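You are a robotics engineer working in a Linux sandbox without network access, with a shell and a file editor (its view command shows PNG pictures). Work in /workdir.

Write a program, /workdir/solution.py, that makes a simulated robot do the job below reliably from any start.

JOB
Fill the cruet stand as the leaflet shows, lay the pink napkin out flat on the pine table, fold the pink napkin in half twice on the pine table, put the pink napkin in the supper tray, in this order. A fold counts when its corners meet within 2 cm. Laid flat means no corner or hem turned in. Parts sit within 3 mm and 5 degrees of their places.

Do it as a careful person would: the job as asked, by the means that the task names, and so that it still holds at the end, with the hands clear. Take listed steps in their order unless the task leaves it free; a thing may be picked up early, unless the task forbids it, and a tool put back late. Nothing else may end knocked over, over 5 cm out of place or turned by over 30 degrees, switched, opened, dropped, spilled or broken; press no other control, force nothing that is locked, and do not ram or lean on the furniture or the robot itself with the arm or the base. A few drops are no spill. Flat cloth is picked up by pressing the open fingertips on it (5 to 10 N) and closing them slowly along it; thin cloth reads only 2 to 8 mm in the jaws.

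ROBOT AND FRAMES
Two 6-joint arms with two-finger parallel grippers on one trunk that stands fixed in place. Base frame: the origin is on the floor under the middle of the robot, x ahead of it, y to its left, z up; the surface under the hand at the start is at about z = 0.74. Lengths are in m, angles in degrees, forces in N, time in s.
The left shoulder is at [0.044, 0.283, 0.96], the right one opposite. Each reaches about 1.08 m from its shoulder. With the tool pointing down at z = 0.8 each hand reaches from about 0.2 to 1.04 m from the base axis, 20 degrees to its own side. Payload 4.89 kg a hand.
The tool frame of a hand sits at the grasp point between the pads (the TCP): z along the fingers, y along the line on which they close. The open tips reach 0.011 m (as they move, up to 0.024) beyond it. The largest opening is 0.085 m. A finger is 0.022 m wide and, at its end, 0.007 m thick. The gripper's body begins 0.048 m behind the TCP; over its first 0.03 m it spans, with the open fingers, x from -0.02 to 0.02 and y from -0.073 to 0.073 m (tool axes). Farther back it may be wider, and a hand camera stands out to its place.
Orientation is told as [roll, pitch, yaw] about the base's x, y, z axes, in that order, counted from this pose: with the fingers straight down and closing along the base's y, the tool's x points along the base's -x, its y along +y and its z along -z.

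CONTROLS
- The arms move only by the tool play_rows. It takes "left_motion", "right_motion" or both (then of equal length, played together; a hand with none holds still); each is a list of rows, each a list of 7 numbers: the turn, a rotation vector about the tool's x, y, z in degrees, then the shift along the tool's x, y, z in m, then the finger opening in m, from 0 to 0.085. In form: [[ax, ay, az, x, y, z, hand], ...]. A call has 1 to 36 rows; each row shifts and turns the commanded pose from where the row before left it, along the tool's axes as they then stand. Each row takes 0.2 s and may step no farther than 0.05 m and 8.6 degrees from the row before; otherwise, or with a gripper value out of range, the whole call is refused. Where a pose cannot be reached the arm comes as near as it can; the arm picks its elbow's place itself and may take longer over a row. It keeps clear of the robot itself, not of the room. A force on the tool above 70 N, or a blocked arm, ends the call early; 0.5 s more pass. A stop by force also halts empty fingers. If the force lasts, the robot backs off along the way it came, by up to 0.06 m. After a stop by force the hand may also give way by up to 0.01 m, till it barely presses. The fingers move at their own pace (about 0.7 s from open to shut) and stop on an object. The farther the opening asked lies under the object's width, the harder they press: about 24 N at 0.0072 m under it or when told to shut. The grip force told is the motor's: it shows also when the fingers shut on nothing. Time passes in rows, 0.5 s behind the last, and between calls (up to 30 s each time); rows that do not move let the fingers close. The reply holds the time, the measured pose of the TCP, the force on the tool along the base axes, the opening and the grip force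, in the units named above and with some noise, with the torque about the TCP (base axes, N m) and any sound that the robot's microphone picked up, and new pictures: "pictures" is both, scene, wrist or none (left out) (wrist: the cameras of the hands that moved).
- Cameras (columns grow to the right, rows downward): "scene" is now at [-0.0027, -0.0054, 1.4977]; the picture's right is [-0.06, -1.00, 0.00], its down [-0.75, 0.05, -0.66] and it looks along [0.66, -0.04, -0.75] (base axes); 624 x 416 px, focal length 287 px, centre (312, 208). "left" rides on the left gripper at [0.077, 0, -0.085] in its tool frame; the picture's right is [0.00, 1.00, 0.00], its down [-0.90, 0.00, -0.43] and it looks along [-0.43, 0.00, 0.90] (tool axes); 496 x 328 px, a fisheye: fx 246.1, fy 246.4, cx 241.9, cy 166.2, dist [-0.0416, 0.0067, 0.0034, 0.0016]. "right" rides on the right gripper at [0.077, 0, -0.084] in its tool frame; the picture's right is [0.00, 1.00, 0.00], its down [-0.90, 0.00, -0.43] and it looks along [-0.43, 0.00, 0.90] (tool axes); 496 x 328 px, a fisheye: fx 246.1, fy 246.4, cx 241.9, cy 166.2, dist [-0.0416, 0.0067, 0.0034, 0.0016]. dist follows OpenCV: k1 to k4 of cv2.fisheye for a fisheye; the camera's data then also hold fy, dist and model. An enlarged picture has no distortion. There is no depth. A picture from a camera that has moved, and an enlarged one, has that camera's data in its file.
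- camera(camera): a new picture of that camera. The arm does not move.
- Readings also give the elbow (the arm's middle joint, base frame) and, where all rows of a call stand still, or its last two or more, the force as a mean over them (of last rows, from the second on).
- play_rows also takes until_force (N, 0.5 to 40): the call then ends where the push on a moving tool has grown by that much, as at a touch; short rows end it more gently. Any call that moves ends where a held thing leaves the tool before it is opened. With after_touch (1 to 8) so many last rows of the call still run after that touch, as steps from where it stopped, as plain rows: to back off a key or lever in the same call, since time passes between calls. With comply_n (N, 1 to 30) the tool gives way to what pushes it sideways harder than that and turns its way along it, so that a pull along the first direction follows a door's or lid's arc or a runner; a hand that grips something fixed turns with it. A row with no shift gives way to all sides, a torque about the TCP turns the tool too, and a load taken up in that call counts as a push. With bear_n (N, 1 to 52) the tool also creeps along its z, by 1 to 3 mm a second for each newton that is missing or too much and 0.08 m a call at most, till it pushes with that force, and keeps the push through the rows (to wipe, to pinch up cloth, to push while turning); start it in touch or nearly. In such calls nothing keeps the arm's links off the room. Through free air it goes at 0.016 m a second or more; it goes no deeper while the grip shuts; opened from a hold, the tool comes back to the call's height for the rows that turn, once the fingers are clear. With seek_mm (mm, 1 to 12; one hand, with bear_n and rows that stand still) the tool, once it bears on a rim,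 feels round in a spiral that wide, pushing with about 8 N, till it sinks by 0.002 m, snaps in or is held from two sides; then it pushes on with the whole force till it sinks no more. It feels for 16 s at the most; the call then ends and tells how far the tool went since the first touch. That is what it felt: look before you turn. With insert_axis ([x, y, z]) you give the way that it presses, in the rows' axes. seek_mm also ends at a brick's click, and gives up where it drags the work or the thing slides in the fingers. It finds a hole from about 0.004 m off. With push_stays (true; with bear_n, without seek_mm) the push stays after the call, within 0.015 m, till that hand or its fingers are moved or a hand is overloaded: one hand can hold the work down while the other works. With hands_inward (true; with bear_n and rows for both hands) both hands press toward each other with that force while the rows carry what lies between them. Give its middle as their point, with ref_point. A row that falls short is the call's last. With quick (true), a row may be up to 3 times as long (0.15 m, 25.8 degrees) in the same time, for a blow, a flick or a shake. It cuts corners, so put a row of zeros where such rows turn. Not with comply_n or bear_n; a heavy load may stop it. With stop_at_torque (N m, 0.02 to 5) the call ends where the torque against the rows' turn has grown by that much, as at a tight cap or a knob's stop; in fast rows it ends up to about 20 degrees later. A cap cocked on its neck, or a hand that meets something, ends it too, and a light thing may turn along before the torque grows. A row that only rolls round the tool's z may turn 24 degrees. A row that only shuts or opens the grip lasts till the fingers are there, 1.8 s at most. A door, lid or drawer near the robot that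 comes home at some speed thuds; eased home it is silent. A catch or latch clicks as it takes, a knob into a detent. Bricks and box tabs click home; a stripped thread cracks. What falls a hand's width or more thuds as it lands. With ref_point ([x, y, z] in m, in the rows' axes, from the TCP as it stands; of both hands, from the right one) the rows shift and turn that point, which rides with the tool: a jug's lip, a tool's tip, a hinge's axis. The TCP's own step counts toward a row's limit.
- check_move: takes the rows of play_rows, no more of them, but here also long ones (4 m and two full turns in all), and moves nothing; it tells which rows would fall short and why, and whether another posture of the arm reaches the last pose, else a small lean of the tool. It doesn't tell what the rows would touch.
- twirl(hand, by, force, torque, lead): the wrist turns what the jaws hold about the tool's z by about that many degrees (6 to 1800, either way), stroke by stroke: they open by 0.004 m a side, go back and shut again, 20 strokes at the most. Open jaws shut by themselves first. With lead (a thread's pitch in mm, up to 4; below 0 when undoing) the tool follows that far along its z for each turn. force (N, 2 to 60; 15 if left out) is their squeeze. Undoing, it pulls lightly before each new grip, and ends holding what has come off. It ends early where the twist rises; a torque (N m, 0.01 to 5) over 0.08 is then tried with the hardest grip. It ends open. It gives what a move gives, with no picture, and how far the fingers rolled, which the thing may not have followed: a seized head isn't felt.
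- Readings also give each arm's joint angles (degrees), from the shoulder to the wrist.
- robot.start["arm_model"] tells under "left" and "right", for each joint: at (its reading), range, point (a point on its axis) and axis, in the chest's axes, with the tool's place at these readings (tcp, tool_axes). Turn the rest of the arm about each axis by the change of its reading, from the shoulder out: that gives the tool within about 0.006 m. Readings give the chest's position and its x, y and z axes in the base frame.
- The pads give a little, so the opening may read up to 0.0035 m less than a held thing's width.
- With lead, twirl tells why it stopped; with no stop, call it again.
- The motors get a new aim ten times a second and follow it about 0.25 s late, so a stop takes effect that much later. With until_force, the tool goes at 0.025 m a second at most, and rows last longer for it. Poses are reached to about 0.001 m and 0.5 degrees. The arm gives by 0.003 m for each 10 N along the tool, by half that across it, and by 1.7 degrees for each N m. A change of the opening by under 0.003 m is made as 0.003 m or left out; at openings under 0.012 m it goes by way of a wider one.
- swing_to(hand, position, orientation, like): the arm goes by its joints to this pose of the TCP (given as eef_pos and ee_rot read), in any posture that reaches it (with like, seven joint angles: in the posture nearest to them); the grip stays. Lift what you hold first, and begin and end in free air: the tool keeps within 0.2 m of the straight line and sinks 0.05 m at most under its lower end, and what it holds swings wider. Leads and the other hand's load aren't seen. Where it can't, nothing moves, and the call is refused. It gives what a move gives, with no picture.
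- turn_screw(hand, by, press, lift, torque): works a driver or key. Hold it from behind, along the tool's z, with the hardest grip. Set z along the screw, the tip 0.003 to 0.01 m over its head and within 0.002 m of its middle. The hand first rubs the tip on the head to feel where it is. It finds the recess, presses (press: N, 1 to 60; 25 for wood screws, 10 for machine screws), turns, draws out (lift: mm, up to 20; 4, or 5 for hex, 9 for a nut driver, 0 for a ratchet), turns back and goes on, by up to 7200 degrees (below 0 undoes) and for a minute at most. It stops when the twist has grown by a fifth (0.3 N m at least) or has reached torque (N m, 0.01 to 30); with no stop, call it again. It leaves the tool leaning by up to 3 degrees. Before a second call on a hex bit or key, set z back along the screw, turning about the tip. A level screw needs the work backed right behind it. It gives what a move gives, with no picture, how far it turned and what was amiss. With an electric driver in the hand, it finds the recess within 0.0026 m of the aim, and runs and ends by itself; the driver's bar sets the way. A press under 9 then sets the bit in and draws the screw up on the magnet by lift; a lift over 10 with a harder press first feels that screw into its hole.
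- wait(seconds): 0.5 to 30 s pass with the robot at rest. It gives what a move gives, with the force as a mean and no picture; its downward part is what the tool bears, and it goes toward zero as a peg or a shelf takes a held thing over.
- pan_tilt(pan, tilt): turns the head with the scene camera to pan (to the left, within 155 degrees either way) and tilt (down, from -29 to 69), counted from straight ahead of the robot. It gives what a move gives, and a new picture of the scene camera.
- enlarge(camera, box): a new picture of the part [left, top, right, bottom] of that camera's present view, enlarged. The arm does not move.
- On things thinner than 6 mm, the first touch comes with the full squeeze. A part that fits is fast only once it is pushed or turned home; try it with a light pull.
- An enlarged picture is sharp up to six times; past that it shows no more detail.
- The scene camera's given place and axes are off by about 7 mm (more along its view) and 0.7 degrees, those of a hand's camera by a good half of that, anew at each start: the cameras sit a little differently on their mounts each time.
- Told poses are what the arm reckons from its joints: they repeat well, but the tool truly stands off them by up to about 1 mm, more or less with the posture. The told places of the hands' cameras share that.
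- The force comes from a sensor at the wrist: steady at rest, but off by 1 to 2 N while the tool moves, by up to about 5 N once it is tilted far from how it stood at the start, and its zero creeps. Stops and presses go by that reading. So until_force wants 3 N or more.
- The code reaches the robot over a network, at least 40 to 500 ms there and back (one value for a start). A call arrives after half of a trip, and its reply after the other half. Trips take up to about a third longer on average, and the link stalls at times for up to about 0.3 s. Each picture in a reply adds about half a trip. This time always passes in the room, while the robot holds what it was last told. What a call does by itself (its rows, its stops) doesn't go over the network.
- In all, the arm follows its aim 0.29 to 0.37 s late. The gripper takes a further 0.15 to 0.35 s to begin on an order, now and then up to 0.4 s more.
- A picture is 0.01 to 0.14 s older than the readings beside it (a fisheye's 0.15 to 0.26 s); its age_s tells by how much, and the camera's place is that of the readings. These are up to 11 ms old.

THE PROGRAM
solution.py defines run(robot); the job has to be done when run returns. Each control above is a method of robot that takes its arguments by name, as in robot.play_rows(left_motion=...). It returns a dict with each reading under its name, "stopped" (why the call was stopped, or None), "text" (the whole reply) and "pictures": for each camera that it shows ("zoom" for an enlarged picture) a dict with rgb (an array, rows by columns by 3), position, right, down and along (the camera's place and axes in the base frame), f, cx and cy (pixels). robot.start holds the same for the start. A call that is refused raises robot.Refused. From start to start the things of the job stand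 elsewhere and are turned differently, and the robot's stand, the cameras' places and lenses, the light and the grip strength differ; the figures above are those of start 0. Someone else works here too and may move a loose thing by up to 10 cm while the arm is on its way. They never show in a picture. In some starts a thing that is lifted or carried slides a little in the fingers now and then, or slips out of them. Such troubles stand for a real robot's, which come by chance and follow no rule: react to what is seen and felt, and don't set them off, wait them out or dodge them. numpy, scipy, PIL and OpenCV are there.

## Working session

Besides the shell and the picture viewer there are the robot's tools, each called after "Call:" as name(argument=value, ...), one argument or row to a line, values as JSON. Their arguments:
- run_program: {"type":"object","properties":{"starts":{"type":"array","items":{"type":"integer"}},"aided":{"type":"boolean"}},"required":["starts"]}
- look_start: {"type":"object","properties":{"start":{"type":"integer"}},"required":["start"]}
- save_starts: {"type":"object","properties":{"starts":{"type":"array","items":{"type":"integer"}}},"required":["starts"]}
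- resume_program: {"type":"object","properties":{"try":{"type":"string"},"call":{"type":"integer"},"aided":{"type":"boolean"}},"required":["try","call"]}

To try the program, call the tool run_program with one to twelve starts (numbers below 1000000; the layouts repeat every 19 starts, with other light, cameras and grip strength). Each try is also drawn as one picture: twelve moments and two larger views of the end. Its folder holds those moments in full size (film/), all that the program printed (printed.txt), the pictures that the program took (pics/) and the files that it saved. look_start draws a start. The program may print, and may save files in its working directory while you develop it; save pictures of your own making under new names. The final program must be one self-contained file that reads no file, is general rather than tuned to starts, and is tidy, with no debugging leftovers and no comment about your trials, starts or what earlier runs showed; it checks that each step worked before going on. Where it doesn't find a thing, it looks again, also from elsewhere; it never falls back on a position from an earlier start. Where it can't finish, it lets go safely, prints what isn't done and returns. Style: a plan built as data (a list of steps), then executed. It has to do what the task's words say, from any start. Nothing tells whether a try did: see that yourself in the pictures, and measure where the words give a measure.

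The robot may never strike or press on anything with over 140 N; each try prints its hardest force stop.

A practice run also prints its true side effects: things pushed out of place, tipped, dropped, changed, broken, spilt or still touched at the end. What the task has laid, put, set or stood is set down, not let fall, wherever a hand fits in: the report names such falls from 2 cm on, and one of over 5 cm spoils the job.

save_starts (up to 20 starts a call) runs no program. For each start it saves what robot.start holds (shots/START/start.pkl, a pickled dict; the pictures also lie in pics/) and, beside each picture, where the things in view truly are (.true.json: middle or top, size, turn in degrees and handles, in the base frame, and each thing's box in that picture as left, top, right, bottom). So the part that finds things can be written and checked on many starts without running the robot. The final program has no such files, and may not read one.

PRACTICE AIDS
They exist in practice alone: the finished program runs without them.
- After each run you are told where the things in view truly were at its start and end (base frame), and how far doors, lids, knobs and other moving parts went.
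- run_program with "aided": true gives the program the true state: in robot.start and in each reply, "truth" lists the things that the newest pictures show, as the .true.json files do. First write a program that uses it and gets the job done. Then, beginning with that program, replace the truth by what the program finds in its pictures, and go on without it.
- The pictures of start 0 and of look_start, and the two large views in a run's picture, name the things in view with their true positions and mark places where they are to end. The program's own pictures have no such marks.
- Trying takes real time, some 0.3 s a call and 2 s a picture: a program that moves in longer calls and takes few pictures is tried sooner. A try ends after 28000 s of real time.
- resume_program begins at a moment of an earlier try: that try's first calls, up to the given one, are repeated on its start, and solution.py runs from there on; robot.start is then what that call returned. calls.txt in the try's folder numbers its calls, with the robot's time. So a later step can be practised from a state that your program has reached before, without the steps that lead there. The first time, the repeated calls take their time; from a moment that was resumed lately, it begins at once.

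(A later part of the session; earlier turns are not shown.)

```bash
cd /workdir && cat dev/p4_*.py
```

```text
# ---------------------------------------------------------------- what the things look like

# Tints: log colours less those of the pine table.
PALETTE = {
    "wood": [(0.0, 0.0, 0.0), (-0.25, 0.07, -0.02), (0.2, -0.05, 0.06), (-0.4, -0.01, -0.08)],
    "walnut": [(-0.45, 0.09, 0.07), (-0.7, 0.13, 0.07), (-1.05, 0.13, 0.01), (-0.35, 0.0, 0.14)],
    "white": [(0.48, -0.22, 0.39), (0.1, -0.19, 0.35), (0.55, -0.27, 0.5), (-0.25, -0.16, 0.3)],
    "pink": [(0.2, -0.02, 0.48), (-0.15, 0.08, 0.48), (-0.4, 0.42, 0.75)],
    "black": [(-1.03, -0.07, 0.19), (-1.4, -0.12, 0.25), (-0.8, -0.05, 0.13)],
    "brown": [(-1.0, 0.33, -0.2), (-0.75, 0.27, -0.15), (-1.3, 0.4, -0.1)],
    "green": [(-0.18, -0.46, -0.56), (-0.43, -0.36, -0.59), (-0.2, -0.3, -0.35)],
    "yellow": [(0.08, -0.02, -1.0), (0.12, -0.05, -0.65), (-0.5, 0.04, -0.95), (-0.94, 0.08, -0.7), (0.0, 0.02, -0.42)],
    "tray": [(-0.46, -0.52, 0.22), (-0.9, -0.5, 0.22), (-0.3, -0.42, 0.3)],
}
TINT_SPREAD = np.array([0.25, 0.06, 0.09], np.float32)

# profile: (radius, height) up the side; rims: (radius, height, degrees seen on either side of the front);
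# tips: how high over the part's foot the fingertips take it; held: its width there.
Shape = namedtuple("Shape", "profile rims tips held")
SHAKER = Shape([(0.016, 0.0), (0.016, 0.048), (0.0135, 0.054), (0.0124, 0.067)],
               [(0.016, 0.0, 75), (0.0135, 0.0536, 70), (0.0124, 0.061, 180)], 0.026, 0.032)
BOTTLE = Shape([(0.018, 0.0), (0.018, 0.049), (0.0095, 0.068), (0.0095, 0.080), (0.0092, 0.098)],
               [(0.018, 0.0, 75), (0.018, 0.049, 110), (0.0095, 0.080, 60), (0.0092, 0.090, 180)], 0.066, 0.019)
POT = Shape([(0.02, 0.0), (0.02, 0.0415)], [(0.02, 0.0, 70), (0.02, 0.0415, 180), (0.017, 0.0415, 180)], 0.018, 0.04)
LID = Shape([(0.021, 0.006), (0.021, 0.009), (0.007, 0.012), (0.007, 0.026)],
            [(0.021, 0.008, 180), (0.007, 0.024, 180)], 0.0135, 0.014)

# hole: along the stand from its middle, left to right with the handle at the back, as on the leaflet;
# seat: the height of the part's foot there.
Part = namedtuple("Part", "shape colour hole seat")
STAND_TOP, HOLE_FLOOR = 0.02, 0.008
PARTS = {
    "salt pot": Part(SHAKER, "white", -0.098, HOLE_FLOOR),
    "pepper pot": Part(SHAKER, "black", -0.053, HOLE_FLOOR),
    "vinegar bottle": Part(BOTTLE, "brown", -0.005, HOLE_FLOOR),
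    "oil bottle": Part(BOTTLE, "green", 0.045, HOLE_FLOOR),
    "mustard pot": Part(POT, "yellow", 0.096, HOLE_FLOOR),
    "mustard lid": Part(LID, "yellow", 0.096, HOLE_FLOOR + 0.036),
}
STAND_HALF, HOLE_ROW, HOLE_PLAY = np.array([0.123, 0.034]), -0.0035, 0.001
HANDLE_ROW, HANDLE_HALF, HANDLE_TOP = 0.027, 0.031, 0.078
TABLE_HALF = np.array([0.35, 0.65])
TRAY_HALF, TRAY_FLOOR, TRAY_RIM = np.array([0.15, 0.12]), 0.004, 0.018
LEAFLET_HALF, LEAFLET_TOP, LEAFLET_LEAN = 0.21, 0.27, 0.35


class Stance(namedtuple("Stance", "foot axes", defaults=(np.eye(3),))):
    """Where a part's foot is and how the part is turned; its third axis runs from the foot to the top."""

    @classmethod
    def fallen(cls, shape, frame):
        """Lying along the frame, with the middle of its body at the frame's centre."""
        radius, length = shape.profile[1]
        axes = turn_about([0, 0, 1], frame.yaw) @ turn_about([0, 1, 0], 90)
        return cls(at_height(frame.centre, radius) - axes[:, 2] * length / 2, axes)

    def lies(self):
        return self.axes[2, 2] < 0.5


class Frame(namedtuple("Frame", "centre yaw")):
    """A place and a turn on the table."""

    def to_base(self, local):
        along = direction(self.yaw)
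        return self.centre + np.asarray(local) @ np.array([along, left_of(along)])

    def to_local(self, xy):
        along = direction(self.yaw)
        return (np.asarray(xy)[..., :2] - self.centre) @ np.column_stack([along, left_of(along)])

    def holds(self, xy, half):
        """Which of these places lie in the box of this half size about the frame's centre."""
        return np.all(np.abs(self.to_local(xy)) < half, -1)

    def is_near(self, other, shift, turn, period=360.0):
        return distance(self.centre, other.centre) < shift and abs(wrap(self.yaw - other.yaw, period)) < turn

    def towards(self, other, part):
        """The frame so far on the way to another."""
        return Frame(self.centre + part * (other.centre - self.centre), self.yaw + part * wrap(other.yaw - self.yaw))

    def corners(self, half):
        return self.to_base(np.array([[1, 1], [-1, 1], [-1, -1], [1, -1]]) * half)


def colour_shares(view, wood=None):
    """For each colour of the palette, how surely each pixel has it."""
    colours = log_colours(cv2.GaussianBlur(view.rgb, (0, 0), 0.8))
    tint = (colours - (wood_colour(colours[::5, ::5]) if wood is None else wood)) / TINT_SPREAD
    misfit = {name: np.min([np.sum((tint - np.float32(entry / TINT_SPREAD)) ** 2, -1) for entry in entries], 0)
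              for name, entries in PALETTE.items()}
    least = np.min(list(misfit.values()), 0)
    weights = {name: np.exp((least - value) / 2) for name, value in misfit.items()}
    total = sum(weights.values())
    return {name: weight / total for name, weight in weights.items()}


def covered_by(view, solids):
    """The pixels that these convex sets of points cover."""
    mask = np.zeros(view.rgb.shape[:2], np.uint8)
    for solid in solids:
        pixels = np.clip(view.project(solid), -5000, 5000).astype(np.float32)
        cv2.fillConvexPoly(mask, np.round(cv2.convexHull(pixels)).astype(np.int32), 1)
    return mask.astype(np.float32)


class Sight:
    """Several pictures of the table, sorted by colour."""

    def __init__(self, views, shares=None):
        self.views = views
        self.shares = shares or [colour_shares(view) for view in views]

    def without(self, hidden_in):
        """The same sight, with no colour in the pixels that hidden_in(view) marks."""
        return Sight(self.views, [{colour: share * shown for colour, share in shares.items()}
                                  for shares, shown in zip(self.shares, (1 - hidden_in(view) for view in self.views))])

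    def __add__(self, other):
        return Sight(self.views + other.views, self.shares + other.shares)

    def best_for(self, points):
        """The view that shows most of these points, and that nearest to its middle, with its colours."""
        def merit(pair):
            view = pair[0]
            return view.shows(points).sum() - distance(view.project(points.mean(0)), view.size / 2) / view.size.sum()

        return max(zip(self.views, self.shares), key=merit)

    def map(self, grid, colours, height=0.0):
        total, count = np.zeros(grid.shape, np.float32), np.zeros(grid.shape, np.float32)
        for view, shares in zip(self.views, self.shares):
            share, seen = view.from_above(grid, height, sum(shares[colour] for colour in colours))
            total += share * seen
            count += seen
        return total / np.maximum(count, 1)


# ---------------------------------------------------------------- finding the things

def find_table(view):
    """The frame of the pine table's top, or None. Its near edge merges with the apron, so the far one counts."""
    grid = Grid((0.2, -1.0), (1.5, 1.0), 0.005)
    rgb, seen = view.from_above(grid)
    colours = log_colours(rgb)
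    middle = seen & (np.abs(grid.xy - [0.75, 0.0]) < [0.25, 0.5]).all(-1)
    wood = morph(seen & is_wood(colours - wood_colour(colours[middle])), cv2.MORPH_CLOSE, 2)
    labels, count = ndimage.label(morph(wood, cv2.MORPH_OPEN, 7))
    sizes = np.bincount(labels.ravel(), minlength=count + 1)[1:] * grid.cell ** 2
    if sizes.sum() < 0.3:
        return None
    top = np.isin(labels, 1 + np.flatnonzero(sizes > 0.03))
    centre, size, angle = cv2.minAreaRect(grid.xy[top].astype(np.float32))
    yaw = wrap(angle + (90 if size[0] > size[1] else 0), 180)
    return Frame(np.array(centre) + direction(yaw) * (min(size) / 2 - TABLE_HALF[0]), yaw)


def match_boxes(grid, boxes, yaws):
    """The frame in which boxes, each (map, weight, low corner, high corner), have the highest weighted mean."""
    reach = int(max(np.linalg.norm(np.abs([low, high]).max(0)) for _, _, low, high in boxes) / grid.cell) + 1
    offsets = (np.moveaxis(np.indices((2 * reach + 1,) * 2), 0, -1) - reach) * grid.cell
    best = (-np.inf, None)
    for yaw in yaws:
        local = Frame(np.zeros(2), yaw).to_local(offsets)
        score = 0
        for share, weight, low, high in boxes:
            kernel = np.all((local >= low) & (local <= high), -1).astype(np.float32)
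            score = score + weight * cv2.filter2D(share, -1, kernel / kernel.sum(), borderType=cv2.BORDER_CONSTANT)
        cell = np.unravel_index(np.argmax(score), grid.shape)
        if score[cell] > best[0]:
            best = (float(score[cell]), Frame(grid.xy[cell], float(yaw)))
    return best


def find_tray(sight, grid, known=None):
    """The tray's frame, or None; the known one if that fits about as well. What is neither tray nor table may hide a part of it."""
    evidence = sight.map(grid, ["tray"], 0.01) - sight.map(grid, ["wood"], 0.01)
    score, frame = match_boxes(grid, [(evidence, 1.0, -TRAY_HALF, TRAY_HALF)], np.arange(-90, 90, 3))
    note("  tray", score, frame, known and evidence[grid.polygon(known.corners(TRAY_HALF))].mean())
    if known and evidence[grid.polygon(known.corners(TRAY_HALF))].mean() > score - 0.08:
        return known
    return frame if score > 0.25 else None


def find_leaflet(sight, grid):
    """The frame of the leaflet's foot, with its second axis pointing behind it."""
    paper, wood = sight.map(grid, ["white"]), sight.map(grid, ["wood"])
    boxes = [(paper, 1.0, (-LEAFLET_HALF, 0.0), (LEAFLET_HALF, 0.025)),
             (wood, 0.5, (-LEAFLET_HALF, -0.02), (LEAFLET_HALF, 0.0))]
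    score, frame = match_boxes(grid, boxes, np.arange(-130, -49, 2))
    return frame if score > 0.95 else None


def blots(sight, grid, allowed, colours, size, count):
    """The middles of the strongest blots of these colours and about this size."""
    share = sight.map(grid, colours, 0.02) * allowed
    strength = cv2.GaussianBlur(share, (0, 0), size / grid.cell) - cv2.GaussianBlur(share, (0, 0), 3 * size / grid.cell)
    peaks = (strength == ndimage.maximum_filter(strength, int(4 * size / grid.cell))) & (strength > 0.06)
    return list(grid.xy[peaks][np.argsort(-strength[peaks])[:count]])


def match_model(sight, model_at, place, reach, yaws):
    """(score, frame) near this place at which a model best explains the colours seen.

    model_at(frame, eye) lists (colours, weight, convex sets of points) from back to front;
    the colours of the first entry must not show round the model.
    """
    view, shares = sight.best_for(box_around(place, 0.08, 0.05))
    cell, level = 0.002, 0.02
    border, margin = int(0.008 / cell), int(reach / cell) * cell
    maps, best = {}, (-np.inf, None)
    models = [[(colours, weight, [view.on_level(view.project(solid), level) for solid in solids]) for colours, weight, solids
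               in model_at(Frame(place, yaw), view.position)] for yaw in yaws]
    points = np.vstack([shadow for model in models for _, _, shadows in model for shadow in shadows])
    inner = Grid(points.min(0) - border * cell, points.max(0) + border * cell, cell)
    outer = Grid(inner.low - margin, inner.xy[-1, -1] + margin + cell / 2, cell)
    for yaw, model in zip(yaws, models):
        labels = np.zeros(inner.shape, np.uint8)
        for label, (_, _, shadows) in enumerate(model, 1):
            for shadow in shadows:
                cv2.fillConvexPoly(labels, cv2.convexHull(np.round(inner.pixels(shadow) * 16).astype(np.int32)), label, shift=4)
        around = morph(labels > 0, cv2.MORPH_DILATE, border) & (labels == 0)
        score = 0.0
        for label, (colours, weight, _) in enumerate(model, 1):
            if colours not in maps:
                maps[colours] = view.from_above(outer, level, sum(shares[colour] for colour in colours))[0]
            kernel = (labels == label) / max(np.sum(labels == label), 30) - (label == 1) * around / around.sum()
            score = score + weight * cv2.matchTemplate(maps[colours], np.float32(kernel), cv2.TM_CCORR)
        score /= sum(weight for _, weight, _ in model)
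        if score.max() > best[0]:
            shift = np.array(np.unravel_index(score.argmax(), score.shape)) * cell - margin
            best = (float(score.max()), Frame(place + shift, float(yaw)))
    return best


def find_part(sight, grid, allowed, name, ruled_out=()):
    """The part's stance on the table, upright or fallen over, but none of those ruled out; or None."""
    shape, colours = PARTS[name].shape, (PARTS[name].colour,)

    def match(stance_at, place, yaws):
        def model_at(frame, _):
            *body, cap = part_solids(shape, *stance_at(frame), oversize=0.0)
            return [(colours, 1.0, body), (("white", "black", "tray", "pink"), 0.2, [cap])] if body else [(colours, 1.0, [cap])]

        _, frame = match_model(sight, model_at, place, 0.036, yaws)
        score, frame = match_model(sight, model_at, frame.centre, 0.008, frame.yaw + np.array([0, -5, 5, -10, 10])[:len(yaws)])
        return score, stance_at(frame)

    options = []
    for place in blots(sight, grid, allowed, colours, 0.012, 4):
        options.append(match(lambda frame: Stance(at_height(frame.centre, 0.0)), place, [0]))
        if shape is not LID:
            score, stance = match(lambda frame: Stance.fallen(shape, frame), place, np.arange(0, 360, 20))
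            options.append((score - 0.06, stance))
    options = [(score, stance) for score, stance in options if all(distance(stance.foot, other.foot) > 0.01 for other in ruled_out)]
    note("  find", name, sorted([(round(score, 2), mm(stance.foot[:2]), "L" * int(stance.lies())) for score, stance in options])[::-1][:3])
    return max(options + [(0.58, None)], key=lambda option: option[0])[1]


def cloth_mask(sight, grid, height=0.0, allowed=True):
    """The patch of the map that the napkin covers: the pale one with the most pink in it."""
    pink = sight.map(grid, ["pink"], height)
    pale = allowed & (pink + sight.map(grid, ["white"], height) > 0.5)
    labels, count = ndimage.label(morph(pale, cv2.MORPH_CLOSE, 0.003 / grid.cell))
    amounts = ndimage.sum(pink, labels, np.arange(1, count + 1)) * grid.cell ** 2
    if not count or amounts.max() < 0.0005:
        return None
    return ndimage.binary_fill_holes(labels == 1 + amounts.argmax())


# ---------------------------------------------------------------- fitting outlines to edges

def ring(centre, radius, angles):
    """Points of a level circle, and its tangents."""
    spokes = np.column_stack([direction(np.asarray(angles, float)).T, np.zeros(len(angles))])
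    return centre + radius * spokes, np.cross([0, 0, 1], spokes)


def line(start, end, count):
    return np.linspace(start, end, count), np.tile(unit(np.subtract(end, start)), (count, 1))


def joined(pieces):
    return tuple(np.vstack(column) for column in zip(*pieces))


def part_outline(shape, foot, view, lean=np.eye(3), sunk=0.0):
    """The edges that the view shows of a part with its foot at this point, so far sunk into a hole."""
    eye = lean.T @ (view.position - foot)
    front = heading(eye)
    pieces = [ring([0, 0, height], radius, front + np.linspace(-half, half, 30, endpoint=half < 180))
              for radius, height, half in shape.rims]
    (radius, low), (_, high) = shape.profile[:2]
    if shape is not LID:
        aside = np.degrees(np.arccos(min(radius / np.linalg.norm(eye[:2]), 1.0)))
        for angle in (front - aside, front + aside):
            side = radius * direction(angle)
            pieces.append(line([*side, low + 0.004], [*side, high - 0.004], 12))
    points, tangents = joined(pieces)
    shown = points[:, 2] >= sunk
    return foot + points[shown] @ lean.T, tangents[shown] @ lean.T


def part_solids(shape, foot, lean=np.eye(3), oversize=0.002, sunk=0.0):
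    """The part as convex sets of points, without what is sunk into a hole."""
    rings = [ring([0, 0, max(height, sunk)], radius + oversize, np.arange(0, 360, 30))[0] for radius, height in shape.profile]
    return [foot + np.vstack(pair) @ lean.T for pair in zip(rings, rings[1:])]


def hole_of(stand, name):
    return stand.to_base([PARTS[name].hole, HOLE_ROW])


def foot_in(stand, name):
    return at_height(hole_of(stand, name), PARTS[name].seat)


def stand_block(stand):
    return np.vstack([at_height(stand.corners(STAND_HALF), height) for height in (0.0, STAND_TOP)])


def stand_contents(stand, seated):
    """The stand's handle and the parts that are seated in it, as convex sets of points."""
    handle = [at_height(stand.to_base(bar[:, :2]), bar[:, 2]) for bar in (
        box_corners(along, (HANDLE_ROW - 0.004, HANDLE_ROW + 0.004), heights) for along, heights in (
            ((-0.035, -0.027), (STAND_TOP, HANDLE_TOP)), ((0.027, 0.035), (STAND_TOP, HANDLE_TOP)),
            ((-0.033, 0.033), (HANDLE_TOP - 0.012, HANDLE_TOP + 0.002))))]
    return handle + [solid for name in seated for solid in part_solids(PARTS[name].shape, foot_in(stand, name))]


def stand_outline(stand):
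    pieces = [ring(at_height(hole_of(stand, name), STAND_TOP), part.shape.profile[0][0] + HOLE_PLAY, np.arange(0, 360, 9))
              for name, part in PARTS.items() if part.shape is not LID]
    corners = at_height(stand.corners(STAND_HALF), STAND_TOP)
    pieces += [line(a + 0.06 * (b - a), b - 0.06 * (b - a), int(distance(a, b) / 0.008))
               for a, b in zip(corners, np.roll(corners, 1, 0))]
    return joined(pieces)


class Edges:
    """The colour edges of a picture, without those that the given solids hide."""

    def __init__(self, view, solids=()):
        self.view = view
        colours = cv2.GaussianBlur(log_colours(view.rgb), (0, 0), 1.2)
        self.slopes = [np.ascontiguousarray(slope) for slope in np.gradient(colours, axis=(1, 0))]
        self.hidden = covered_by(view, solids)

    def across(self, points, tangents):
        """The outline's pixels, its normals in the picture, and which of them can be seen."""
        pixels = self.view.project(points)
        along = self.view.project(points + 1e-4 * tangents) - pixels
        normals = along[..., ::-1] * [1, -1] / np.maximum(np.linalg.norm(along, axis=-1, keepdims=True), 1e-9)
        return pixels, normals, self.view.shows(points, 5) & (sample(self.hidden, pixels) < 0.5)

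    def strength(self, pixels, normals):
        return np.linalg.norm(sum(sample(slope, pixels) * normals[..., i:i + 1] for i, slope in enumerate(self.slopes)), axis=-1)

    def best_shift(self, outline, shifts):
        """The one of these shifts that lays the outline on the strongest edges."""
        points, tangents = outline
        _, normals, seen = self.across(points, tangents)
        if not seen.any():
            return np.zeros(3)
        strength = self.strength(self.view.project(points[seen] + shifts[:, None]), normals[seen])
        return shifts[np.argmax(np.sqrt(np.minimum(strength, 0.08)).mean(1))]

    def fit(self, outline, start, freedom):
        """Draw outline(values) onto the nearest edges. Returns the values and the share that then lies on edges."""
        values = start = np.asarray(start, float)
        scale = self.view.focal[0] / distance(self.view.position, outline(start)[0].mean(0))
        for reach in (0.003, 0.002, 0.0012, 0.001):
            pixels, normals, seen = self.across(*outline(values))
            if seen.sum() < 20:
                return start, 0.0
            steps = np.arange(-1, 1.001, 0.05) * max(reach * scale, 2.5)
            strength = self.strength(pixels[:, None] + steps[:, None] * normals[:, None], normals[:, None])
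            peak = strength.argmax(1)
            target = pixels + steps[peak, None] * normals
            weight = seen * (peak > 0) * (peak < len(steps) - 1) * np.clip(strength.max(1) / 0.04, 0, 1)
            noise = max(0.0003 * scale, 0.5)

            def misfit(trial):
                off = np.sum((self.view.project(outline(trial)[0]) - target) * normals, 1) / noise
                return np.concatenate([weight * off / np.sqrt(1 + np.abs(off)), 2 * (trial - start) / freedom])

            values = least_squares(misfit, values, x_scale=freedom, max_nfev=8).x
        off = np.abs(np.sum((self.view.project(outline(values)[0]) - target) * normals, 1))
        return values, float(np.mean(((off < 2 * noise) & (weight > 0.3))[seen]))


def shifts_within(reach, step):
    offsets = Grid.around((0, 0), reach, step).xy.reshape(-1, 2)
    return np.column_stack([offsets, np.zeros(len(offsets))])


def fit_part(edges, shape, foot, reach, sunk=0.0):
    """The foot of an upright part within reach of this one, and the share of its outline that is seen."""

    def outline(xy):
        return part_outline(shape, np.append(xy, foot[2]), edges.view, sunk=sunk)

    start = foot[:2] + edges.best_shift(outline(foot[:2]), shifts_within(reach, 0.0007))[:2]
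    xy, support = edges.fit(outline, start, np.full(2, 0.003))
    return np.append(xy, foot[2]), support


def fit_stand(edges, stand, reach):
    centre = stand.centre + edges.best_shift(stand_outline(stand), shifts_within(reach, 0.001))[:2]
    values, support = edges.fit(lambda values: stand_outline(Frame(values[:2], values[2])),
                                [*centre, stand.yaw], np.array([0.004, 0.004, 3.0]))
    return Frame(values[:2], float(values[2])), support


def refit_stand(edges, stand, reach):
    """The best fit of the stand from starts that are turned a little either way."""
    return max((fit_stand(edges, Frame(stand.centre, stand.yaw + slant), reach) for slant in (0, -3, 3)), key=lambda fit: fit[1])


def find_stand(sight, grid, allowed, seated):
    """The stand's frame, or None. Its way round is told by the parts seated in it, or else by the sizes of its holes."""
    wood = ("walnut", "brown")

    def model_at(stand, eye):
        parts = sorted((name for name in seated if PARTS[name].shape is not LID), key=lambda name: -distance(foot_in(stand, name), eye))
        return [(wood, 1.0, [stand_block(stand)])] + [
            ((PARTS[name].colour,), 0.4, part_solids(PARTS[name].shape, foot_in(stand, name), oversize=0.0, sunk=STAND_TOP - HOLE_FLOOR)[:2])
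            for name in parts]

    for place in blots(sight, grid, allowed, wood, 0.035, 3):
        _, rough = match_model(sight, model_at, place, 0.08, np.arange(0, 360 if seated else 180, 10))
        score, rough = match_model(sight, model_at, rough.centre, 0.016, rough.yaw + np.arange(-6, 7, 1.5))
        note("  stand", score, rough)
        if seated and score > 0.45:
            return rough
        if not seated:
            view, _ = sight.best_for(stand_block(rough))
            ways = [Frame(rough.centre, rough.yaw + turn) for turn in (0, 180)]
            stand, support = max((refit_stand(Edges(view, stand_contents(way, [])), way, 0.014) for way in ways), key=lambda fit: fit[1])
            note("  stand", support, stand)
            if support > 0.55:
                return stand
    return None


def fit_table(views, table):
    """The table's frame, set right by its near edge as these views from over the table show it; or None."""
    strip = Grid((-0.1, -0.5), (0.1, 0.5), 0.002)
    points = at_height(table.to_base(strip.xy - [TABLE_HALF[0], 0.0]), 0.0)
    seen = np.array([view.shows(points) for view in views])
    wood = np.array([sample(colour_shares(view)["wood"], view.project(points)) for view in views])
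    profile = (wood * seen).sum((0, 2)) / np.maximum(seen.sum((0, 2)), 1)
    step = np.convolve(profile, [1] * 8 + [-1] * 8, "valid").argmax() + 7.5
    rough = strip.low[0] + step * strip.cell - TABLE_HALF[0]
    marks = []
    for view in views:
        middle = table.to_local(view.position)[1]

        def outline(ends):
            return line(*at_height(table.to_base([[ends[0], middle - 0.15], [ends[1], middle + 0.15]]), 0.0), 60)

        ends, support = Edges(view).fit(outline, [rough, rough], np.full(2, 0.006))
        if support > 0.8:
            marks.append((middle, ends.mean()))
    if len(marks) < 2 or np.ptp([middle for middle, _ in marks]) < 0.2:
        return None
    across, depth = np.transpose(marks)
    slope, edge = least_squares(lambda values: np.polyval(values, across) - depth, [0.0, rough], loss="soft_l1", f_scale=0.0005).x
    return Frame(table.to_base([edge - 0.001 + TABLE_HALF[0], 0.0]), table.yaw - np.degrees(slope))
```

```bash
cd /workdir && cat dev/p5_*.py dev/dbg.py dev/xr.py
```

```text
# ---------------------------------------------------------------- the hand among the things

def hand_boxes(opening):
    """Fingers, gripper, camera and wrist as boxes in the tool's frame: ranges of x, y and z."""
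    tip, gap = fingertip(opening), opening / 2
    fingers = [((-half, half), (side * gap, side * (gap + thick)), reach) for side in (-1, 1)
               for half, thick, reach in ((0.011, 0.0075, (tip - 0.038, tip)), (0.014, 0.03, (-0.045, tip - 0.036)))]
    span = 0.056 + 0.2 * opening
    return fingers + [((-0.02, 0.02), (-span, span), (-0.078, -0.045)), ((-0.04, 0.04), (-0.063, 0.063), (-0.15, -0.078)),
                      ((0.04, 0.1), (-0.022, 0.022), (-0.12, -0.068)), ((-0.05, 0.05), (-0.05, 0.05), (-0.3, -0.15))]


def hand_solids(pose, oversize):
    boxes = [box_corners(*box) for box in hand_boxes(pose.opening)]
    return [pose.position + (box + oversize * np.sign(box - box.mean(0))) @ pose.axes.T for box in boxes]


def finger_solids(pose):
    """What of the hand its own camera sees."""
    return hand_solids(pose, 0.0015)[:5]


def hand_points(pose):
    """Points on the hand's underside."""
    upright = pose.axes[2, 2] < -0.85
    points = [box_corners(*(np.linspace(*span, int(abs(span[1] - span[0]) / 0.012) + 2) for span in (x, y)),
                          z[1:] if upright else np.linspace(*z, 3)) for x, y, z in hand_boxes(pose.opening)]
    return pose.position + np.vstack(points) @ pose.axes.T


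def room_left(points, posts):
    """The least gap between the points and upright posts, each (x, y, radius, top over the table)."""
    posts = posts[np.all((posts[:, :2] > points[:, :2].min(0) - 0.1) & (posts[:, :2] < points[:, :2].max(0) + 0.1), 1)]
    aside = np.linalg.norm(points[:, None, :2] - posts[:, :2], axis=-1) - posts[:, 2]
    return float(np.min(np.maximum(aside, points[:, 2:] - TABLE_Z - posts[:, 3]), initial=0.06))


def posts_at(places, radius, top):
    places = np.reshape(places, (-1, 2))
    return np.column_stack([places, np.full(len(places), radius), np.full(len(places), top)])


def part_posts(shape, stance):
    if stance.lies():
        radius, length = shape.profile[1][0], shape.profile[-1][1]
        return posts_at(stance.foot[:2] + np.outer(np.linspace(0.01, length - 0.01, 6), stance.axes[:2, 2]), radius + 0.002, 2 * radius)
    return np.vstack([posts_at(stance.foot[:2], radius, stance.foot[2] - TABLE_Z + height) for radius, height in shape.profile[1:]])


def tray_posts(tray):
    corners = tray.corners(TRAY_HALF - 0.005)
    return np.vstack([posts_at(np.linspace(a, b, 24), 0.007, TRAY_RIM) for a, b in zip(corners, np.roll(corners, 1, 0))])


class Scene:
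    """What is known of the table and the things on it."""

    def __init__(self, rig):
        self.rig = rig
        self.wood = {}                                  # the table's colour in each hand's camera
        self.table = self.grid = self.leaflet = self.stand = None
        self.tray = self.tray_home = None               # it has a home while it stands aside
        self.loose = {}                                 # the stances of the parts on the table
        self.ruled_out = {name: [] for name in PARTS}   # stances that a closer look has not borne out
        self.hold = None                                # the part that is in the fingers
        self.seated = []                                # the parts that are in their places
        self.cloth = np.empty((0, 2))                   # points that the napkin covers
        self.bed = None                                 # the frame at the table's edge where it is spread and folded
        self.open_way = None                            # from its middle to where its four corners come together

    def posts(self, without=(), cloth=True):
        """All that stands on the table, as posts."""
        posts = [posts_at(self.cloth if cloth else [], 0.008, 0.04)]
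        stances = dict(self.loose)
        if self.stand:
            stances.update({name: Stance(foot_in(self.stand, name)) for name in self.seated})
            block = box_corners(np.linspace(-0.115, 0.115, 17), (-0.026, 0.0, 0.026), [0])[:, :2]
            handle = np.linspace([-HANDLE_HALF, HANDLE_ROW], [HANDLE_HALF, HANDLE_ROW], 11)
            posts += [posts_at(self.stand.to_base(block), 0.011, STAND_TOP), posts_at(self.stand.to_base(handle), 0.0035, HANDLE_TOP)]
        posts += [part_posts(PARTS[name].shape, stance) for name, stance in stances.items() if name not in without]
        if self.tray:
            posts.append(tray_posts(self.tray))
        if self.leaflet:
            for top in np.linspace(0.03, LEAFLET_TOP, 7):
                row = np.linspace([-LEAFLET_HALF, LEAFLET_LEAN * top], [LEAFLET_HALF, LEAFLET_LEAN * top], 22)
                posts.append(posts_at(self.leaflet.to_base(row), 0.012, top))
            posts.append(posts_at(self.leaflet.to_base(box_corners((-0.17, 0.0, 0.17), (0.14, 0.18), [0])[:, :2]), 0.05, LEAFLET_TOP))
        return np.vstack(posts)

    def is_open_table(self, xy, margin=0.0):
        """Which places lie on the table's top and not behind the leaflet, as the scene camera sees it."""
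        inside = self.table.holds(xy, TABLE_HALF - margin)
        if self.leaflet:
            camera = self.leaflet.to_local(self.rig.camera_now("scene").position)
            local = self.leaflet.to_local(xy)
            crossing = camera[0] + (local[..., 0] - camera[0]) * -camera[1] / np.maximum(local[..., 1] - camera[1], 1e-3)
            inside &= ~((local[..., 1] > -0.005 - margin) & (np.abs(crossing) < LEAFLET_HALF + 0.02 + margin))
        return inside

    def travel(self, goals, load=0.0):
        """Bring hands to poses over the table, round the leaflet and each other; load is how far what they hold hangs under the TCP."""
        posts = self.posts()
        starts = {hand: self.rig.aim[hand] for hand in goals}
        goals = {hand: completed(goal, starts[hand]) for hand, goal in goals.items()}
        apart = sum(SIDE[hand] * (starts[hand].position[1] + goals[hand].position[1]) / 2 for hand in goals)
        aside = max(0.3 - apart, 0.0) / 2 if len(goals) > 1 else 0.0

        def route(hand, back):
            start, goal = starts[hand], goals[hand]
            halfway = turn_about([0, 0, 1], (yaw_of(goal.axes) - yaw_of(start.axes)) / 2) @ start.axes
            top = max(start.position[2], goal.position[2])
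            ends = [np.append(pose.position[:2], top) for pose in (start, goal)]
            ends = [end if reach_to_spare(hand, end, pose.axes) > 0.003 else pose.position for end, pose in zip(ends, (start, goal))]
            middle = np.append((ends[0] + ends[1])[:2] / 2 + [-back, aside * SIDE[hand]], top)
            return [start._replace(position=ends[0]), Pose(middle, halfway, goal.opening), goal._replace(position=ends[1]), goal]

        def room(path):
            between = [a._replace(position=a.position + part * (b.position - a.position), axes=(a, b)[part > 0.5].axes)
                       for a, b in zip(path[:2], path[1:3]) for part in (0.2, 0.4, 0.6, 0.8, 1.0)][:-1]
            return min(0.015, *(room_left(np.vstack([hand_points(pose), pose.position - [0, 0, load]]), posts) for pose in between))

        self.rig.go({hand: max((route(hand, back) for back in (0.0, 0.08, 0.16, 0.3)), key=room) for hand in goals}, rest=2)
        self.rig.take_bearings(goals)

    def lift_hands(self, hands):
        """Raise the hands over all that stands on the table but the leaflet, and turn the fingers straight down."""
        aims = {hand: self.rig.aim[hand] for hand in hands}
        self.rig.move({hand: [Pose(at_height(aim.position, max(aim.position[2] - TABLE_Z, 0.16)), tool_axes(yaw_of(aim.axes)))]
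                       for hand, aim in aims.items()})

    def park(self, hands=HANDS):
        """Take the hands out of the scene camera's view of the table."""
        places = {hand: np.array([0.4, 0.54 * SIDE[hand], 1.1]) for hand in hands}
        away = [hand for hand in hands if distance(self.rig.pose(hand).position, places[hand]) > 0.02]
        if away:
            self.lift_hands(away)
            self.travel({hand: Pose(places[hand], tool_axes()) for hand in away})

    def find_table(self):
        self.park()
        for pan, tilt in ((None, None), (0, 46), (0, 35), (20, 46), (-20, 46)):
            if pan is not None:
                self.rig.turn_head(pan, tilt)
            view = self.rig.picture("scene")
            self.table = find_table(view)
            if self.table and view.shows(at_height(self.table.corners(TABLE_HALF), 0.0), 8).all():
                break
        if not self.table:
            raise Trouble("the pine table is not in sight")
        corners = self.table.corners(TABLE_HALF)
        self.grid = Grid(corners.min(0), corners.max(0), 0.004)

    def calibrate(self):
        """Learn how the cameras sit on their mounts, from pictures of the table's grain out of many poses."""
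        rig, pictures = self.rig, {hand: [] for hand in HANDS}
        for yaw, height, ahead in ((0, 0.28, -0.14), (70, 0.21, -0.11), (0, 0.16, -0.09), (-70, 0.21, -0.17)):
            self.travel({hand: Pose(at_height(self.table.to_base([ahead, 0.05 + 0.27 * SIDE[hand]]), height),
                                    tool_axes(yaw, 10), WIDE_OPEN) for hand in HANDS})
            for hand in HANDS:
                pictures[hand].append((hand, rig.picture(hand).picture))
        self.park()
        overhead = [("scene", view.picture) for view in self.scene_views()]
        corners = self.table.corners(TABLE_HALF - 0.01)
        grid = Grid(corners.min(0), corners.max(0), 0.002)
        for hand in HANDS:
            rig.errors, _ = align_on_grain(pictures[hand], rig.errors, [hand], grid)
        rig.errors, agreement = align_on_grain(pictures["left"] + pictures["right"] + overhead, rig.errors, [*HANDS, "scene"], grid)
        if agreement < 0.8:
            raise Trouble("the cameras' pictures of the table do not agree")
        views = {hand: [View(picture, rig.errors[hand]) for _, picture in pictures[hand]] for hand in HANDS}
        self.wood = {hand: wood_colour(np.array([log_colours(view.rgb[::4, ::4]) for view in views[hand]])) for hand in HANDS}
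        table = fit_table(views["left"] + views["right"], self.table)
        if not table:
            raise Trouble("the table's near edge is not in sight")
        self.table = table

    def scene_views(self):
        return [self.rig.close_up("scene", box_around(self.table.to_base([0.0, across]), (TABLE_HALF[0], 0.24), 0.05))
                for across in (0.42, 0.0, -0.42)]

    def hand_sight(self, hand, view):
        """This view of the hand's camera, sorted by colour, without the fingers."""
        fingers = covered_by(view, finger_solids(self.rig.pose(hand)))
        return Sight([view], [colour_shares(view, self.wood[hand])]).without(lambda _: fingers)

    def sight_from_above(self):
        """The table as the hands' cameras see it from several places over it."""
        sight = Sight([])
        for ahead, across in ((-0.24, 0.42), (-0.24, 0.17), (-0.02, 0.17), (-0.02, 0.42)):
            self.travel({hand: Pose(at_height(self.table.to_base([ahead, across * SIDE[hand]]), 0.31), tool_axes(), WIDE_OPEN) for hand in HANDS})
            for hand in HANDS:
                sight += self.hand_sight(hand, self.rig.picture(hand))
        self.park()
        return sight

    def look_over(self, *wanted):
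        """Find all things anew with the scene camera. What is wanted and not seen is then sought with the hands' cameras."""
        self.park()
        sight, known = Sight(self.scene_views()), self.stand
        self.leaflet = find_leaflet(sight, self.grid) or self.leaflet
        self.stand, self.tray, self.loose, self.cloth = None, None, {}, np.empty((0, 2))
        self.take_in(sight)
        if self.missing(wanted):
            self.ruled_out.update({name: [] for name in self.missing(wanted) if name in PARTS})
            self.take_in(self.sight_from_above())
        if known and self.stand and self.stand.is_near(known, 0.01, 6):
            self.stand = known
        if self.missing(wanted):
            raise Trouble(f"the {self.missing(wanted)[0]} is nowhere to be seen")

    def missing(self, wanted):
        found = {"stand": self.stand, "tray": self.tray, "napkin": len(self.cloth), **self.loose}
        return [name for name in wanted if not found.get(name)]

    def take_in(self, sight):
        """Add what this sight shows to the things found so far."""
        allowed = self.is_open_table(self.grid.xy)
        self.tray = self.tray or find_tray(sight, self.grid)
        self.stand = self.stand or find_stand(sight, self.grid, allowed, self.seated)
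        if self.stand:
            sight = sight.without(lambda view: covered_by(view, [stand_block(self.stand), *stand_contents(self.stand, self.seated)]))
        for name in self.missing(set(PARTS) - set(self.seated)):
            stance = find_part(sight, self.grid, allowed, name, self.ruled_out[name])
            if stance:
                self.loose[name] = stance
        cloth = None if len(self.cloth) else cloth_mask(sight, self.grid, 0.015, allowed)
        if cloth is not None:
            self.cloth = self.grid.xy[::3, ::3][cloth[::3, ::3]]
            for stance in self.loose.values():
                self.cloth = self.cloth[np.linalg.norm(self.cloth - stance.foot[:2], axis=1) > 0.03]


def survey(scene):
    scene.find_table()
    scene.calibrate()
    scene.look_over("stand", "tray", "napkin", *PARTS)


# ======== dev only
import time as _t, json as _j, pickle as _p, traceback as _tb
_log=open('log.txt','w'); _t0=_t.time(); _S={'clock':0,'n':0,'truth':{}}
np.set_printoptions(precision=4,suppress=True,linewidth=200)
def _f(x): return f'{x:.4g}' if isinstance(x,float) else str(x)
def note(*a):
    _log.write(f"[{_S['n']} {_t.time()-_t0:.0f}s sim{_S['clock']:.0f}] "+' '.join(_f(x) for x in a)+'\n'); _log.flush()
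_print=print
def print(*a): note('PRINT',*a); _print(*a)
def keep(name,rgb): cv2.imwrite(f"k{_S['n']:03d}_{name}.jpg",np.clip(rgb,0,255).astype(np.uint8)[...,::-1])
def truth(name): return _S['truth'].get(name)
def _take(r):
    t=r.get('truth')
    if t:
        for x in (t['things'] if isinstance(t,dict) else t): _S['truth'].setdefault(x['name'],{}).update(x)
class _Spy:
    def __init__(s,r): s._r=r; s.start=r.start; s.Refused=r.Refused; s._c=open('moves.txt','w'); _take(r.start); _j.dump(r.start.get('truth'),open('truth.json','w'))
    def __getattr__(s,k):
        def call(**kw):
            r=getattr(s._r,k)(**kw); _S['n']+=1; _S['clock']=r.get('clock',_S['clock']); _take(r)
            hs=[h for h in HANDS if h+'_motion' in kw or k=='wait'] if k!='check_move' else []
            s._c.write(f"{_S['n']} t{_S['clock']} {k} "+' '.join(f'{a}={len(b) if a.endswith("motion") else b}' for a,b in kw.items())+' '+' '.join(f"{h[0].upper()} {r[h+'_eef_pos']} {r[h+'_ee_rot']} F{r[h+'_contact_force']} w{r[h+'_gripper_width']} g{r[h+'_grip_force']}" for h in hs)+f" {r.get('stopped') or ''}\n"); s._c.flush()
            if k=='play_rows' and 'last_text' not in _S: _S['last_text']=1; s._c.write(r['text']+'\n'+str(list(r))+'\n')
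            if r.get('stopped') or 'sound' in r.get('text','').lower(): note('  stop',r.get('stopped'),[l for l in r['text'].split('\n') if 'sound' in l.lower()])
            return r
        return call
_run=run
_init=Scene.__init__
def _init2(s,rig): _init(s,rig); _S['scene']=s
Scene.__init__=_init2
def run(robot):
    try: _run(_Spy(robot))
    except Exception: note('CRASH',_tb.format_exc()); _print('CRASH')
    s=_S['scene']; _p.dump(dict(errors=s.rig.errors,table=tuple(s.table),wood=s.wood,**{k:getattr(s,k) and tuple(getattr(s,k)) for k in ('leaflet','tray','stand','bed','tray_home')},seated=s.seated,open_way=s.open_way,loose={k:tuple(v) for k,v in s.loose.items()}),open('state.pkl','wb')); note('END')
import os as _os
START=int(_os.getcwd().split('start')[-1]) if 'start' in _os.getcwd() else -1
note('cwd',_os.getcwd())
def show_cloth(view,c):
    if c is None: note('CLOTH none'); return
    n=truth('pink napkin') or {}
    im=np.ascontiguousarray(view.from_above(c.grid,0.002)[0]); px=lambda p:tuple(np.round(c.grid.pixels(p)).astype(int))
    for p in c.outline[::6]: cv2.circle(im,px(p),0,(0,0,255),-1)
    for k in c.corners: cv2.line(im,px(k.tip),px(k.tip+0.012*k.inward),(0,120,0),1)
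    for p in n.get('own_corners',[]): cv2.circle(im,px(np.array(p)),4,(255,0,0),1)
    im=np.ascontiguousarray(im[::-1,::-1]); H,W=im.shape[:2]
    for k in c.corners: x,y=px(k.tip-0.018*k.inward); cv2.putText(im,f'{k.merit:.2f}',(W-x-15,H-y+4),0,0.45,(0,0,0),1,cv2.LINE_AA)
    keep('cloth',im); note('CLOTH area',c.area/0.09,'open',n.get('lies_open'),'top',n.get('top_z'),mm(np.array(n.get('own_corners',[[0,0,0]]))-[0,0,0.74]),'gaps',_gaps(n))
def snapshot(scene,xy,h,hands=False):
    scene.rig.close_up('scene',box_around(xy,0.2,h))
    if hands:
        for hand in HANDS: scene.rig.picture(hand)
def jaws(scene,hands):
    for hand in hands:
        p=scene.rig.pose(hand); t=p.position+p.axes[:,2]*0.024
        v=scene.rig.close_up(hand,[t+d for d in box_corners((-0.035,0.035),(-0.035,0.035),(-0.02,0.02))]); keep('jaw'+hand[0],v.rgb)
def mm(v): return np.round(np.asarray(v)*1000).astype(int).tolist()
def _gaps(n):
    if 'own_corners' not in n: return ''
    c=np.array(n['own_corners']); return mm(np.linalg.norm(c[:,None]-c,axis=-1)[np.triu_indices(4,1)])
def show_corner(view,grid,patch,corner,found):
    im=np.ascontiguousarray(cv2.resize(view.from_above(grid,0.002)[0],None,fx=2,fy=2)); px=lambda p:tuple(np.round(2*grid.pixels(p)+0.5).astype(int))
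    if patch is not None:
        for p in patch.outline[::4]: cv2.circle(im,px(p),0,(0,0,255),-1)
    cv2.circle(im,px(corner.tip),3,(255,255,0),1)
    if found: cv2.line(im,px(found.tip),px(found.tip+0.012*found.inward),(0,120,0),1)
    c=np.array((truth('pink napkin') or {}).get('own_corners',[[0,0,0]]))
    for p in c: cv2.circle(im,px(p),4,(255,0,0),1)
    keep('corner',im[::-1,::-1]); near=c[np.linalg.norm(c[:,:2]-corner.tip,axis=1)<0.045]
    note('  corner seen-expected',found and mm(found.tip-corner.tip),'true-expected',mm(near-[*corner.tip,0.74]))
def gauge(scene,tag):
    if truth('pink napkin'):
        scene.rig.robot.enlarge(camera='scene',box=[200,100,460,300]); n=truth('pink napkin'); note('  TRUE',tag,mm(np.array(n['own_corners'])-[0,0,0.74]),'gaps',_gaps(n),'top',n['top_z'],'tips',[mm(p.position+p.axes[:,2]*0.0245-[0,0,0.74]) for p in map(scene.rig.pose,HANDS)])
def resumed(robot,base):
    rig=Rig.__new__(Rig); rig.robot=robot; rig.reading=robot.start
    st=_p.load(open(f'/workdir/runs/{base}/state.pkl','rb')); rig.errors=st['errors']
    robot.start=dict(_p.load(open('/workdir/shots/%d/start.pkl'%(START%19),'rb')))
    rig.reading=robot.wait(seconds=0.5); robot.start.update({k:v for k,v in rig.reading.items() if k!='pictures'})
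    robot.start['pictures']={c:robot.camera(camera=c)['pictures'][c] for c in ('scene','left','right')}
    rig.aim={h:rig.pose(h) for h in HANDS}; rig.lens=dict(robot.start['pictures'])
    scene=Scene(rig); scene.table=Frame(*st['table']); scene.wood=st['wood']
    for k in ('leaflet','tray','stand','bed'): setattr(scene,k,st[k] and Frame(*st[k]))
    scene.seated=list(st['seated']); scene.open_way=st.get('open_way')
    c=scene.table.corners(TABLE_HALF); scene.grid=Grid(c.min(0),c.max(0),0.004)
    return scene
```

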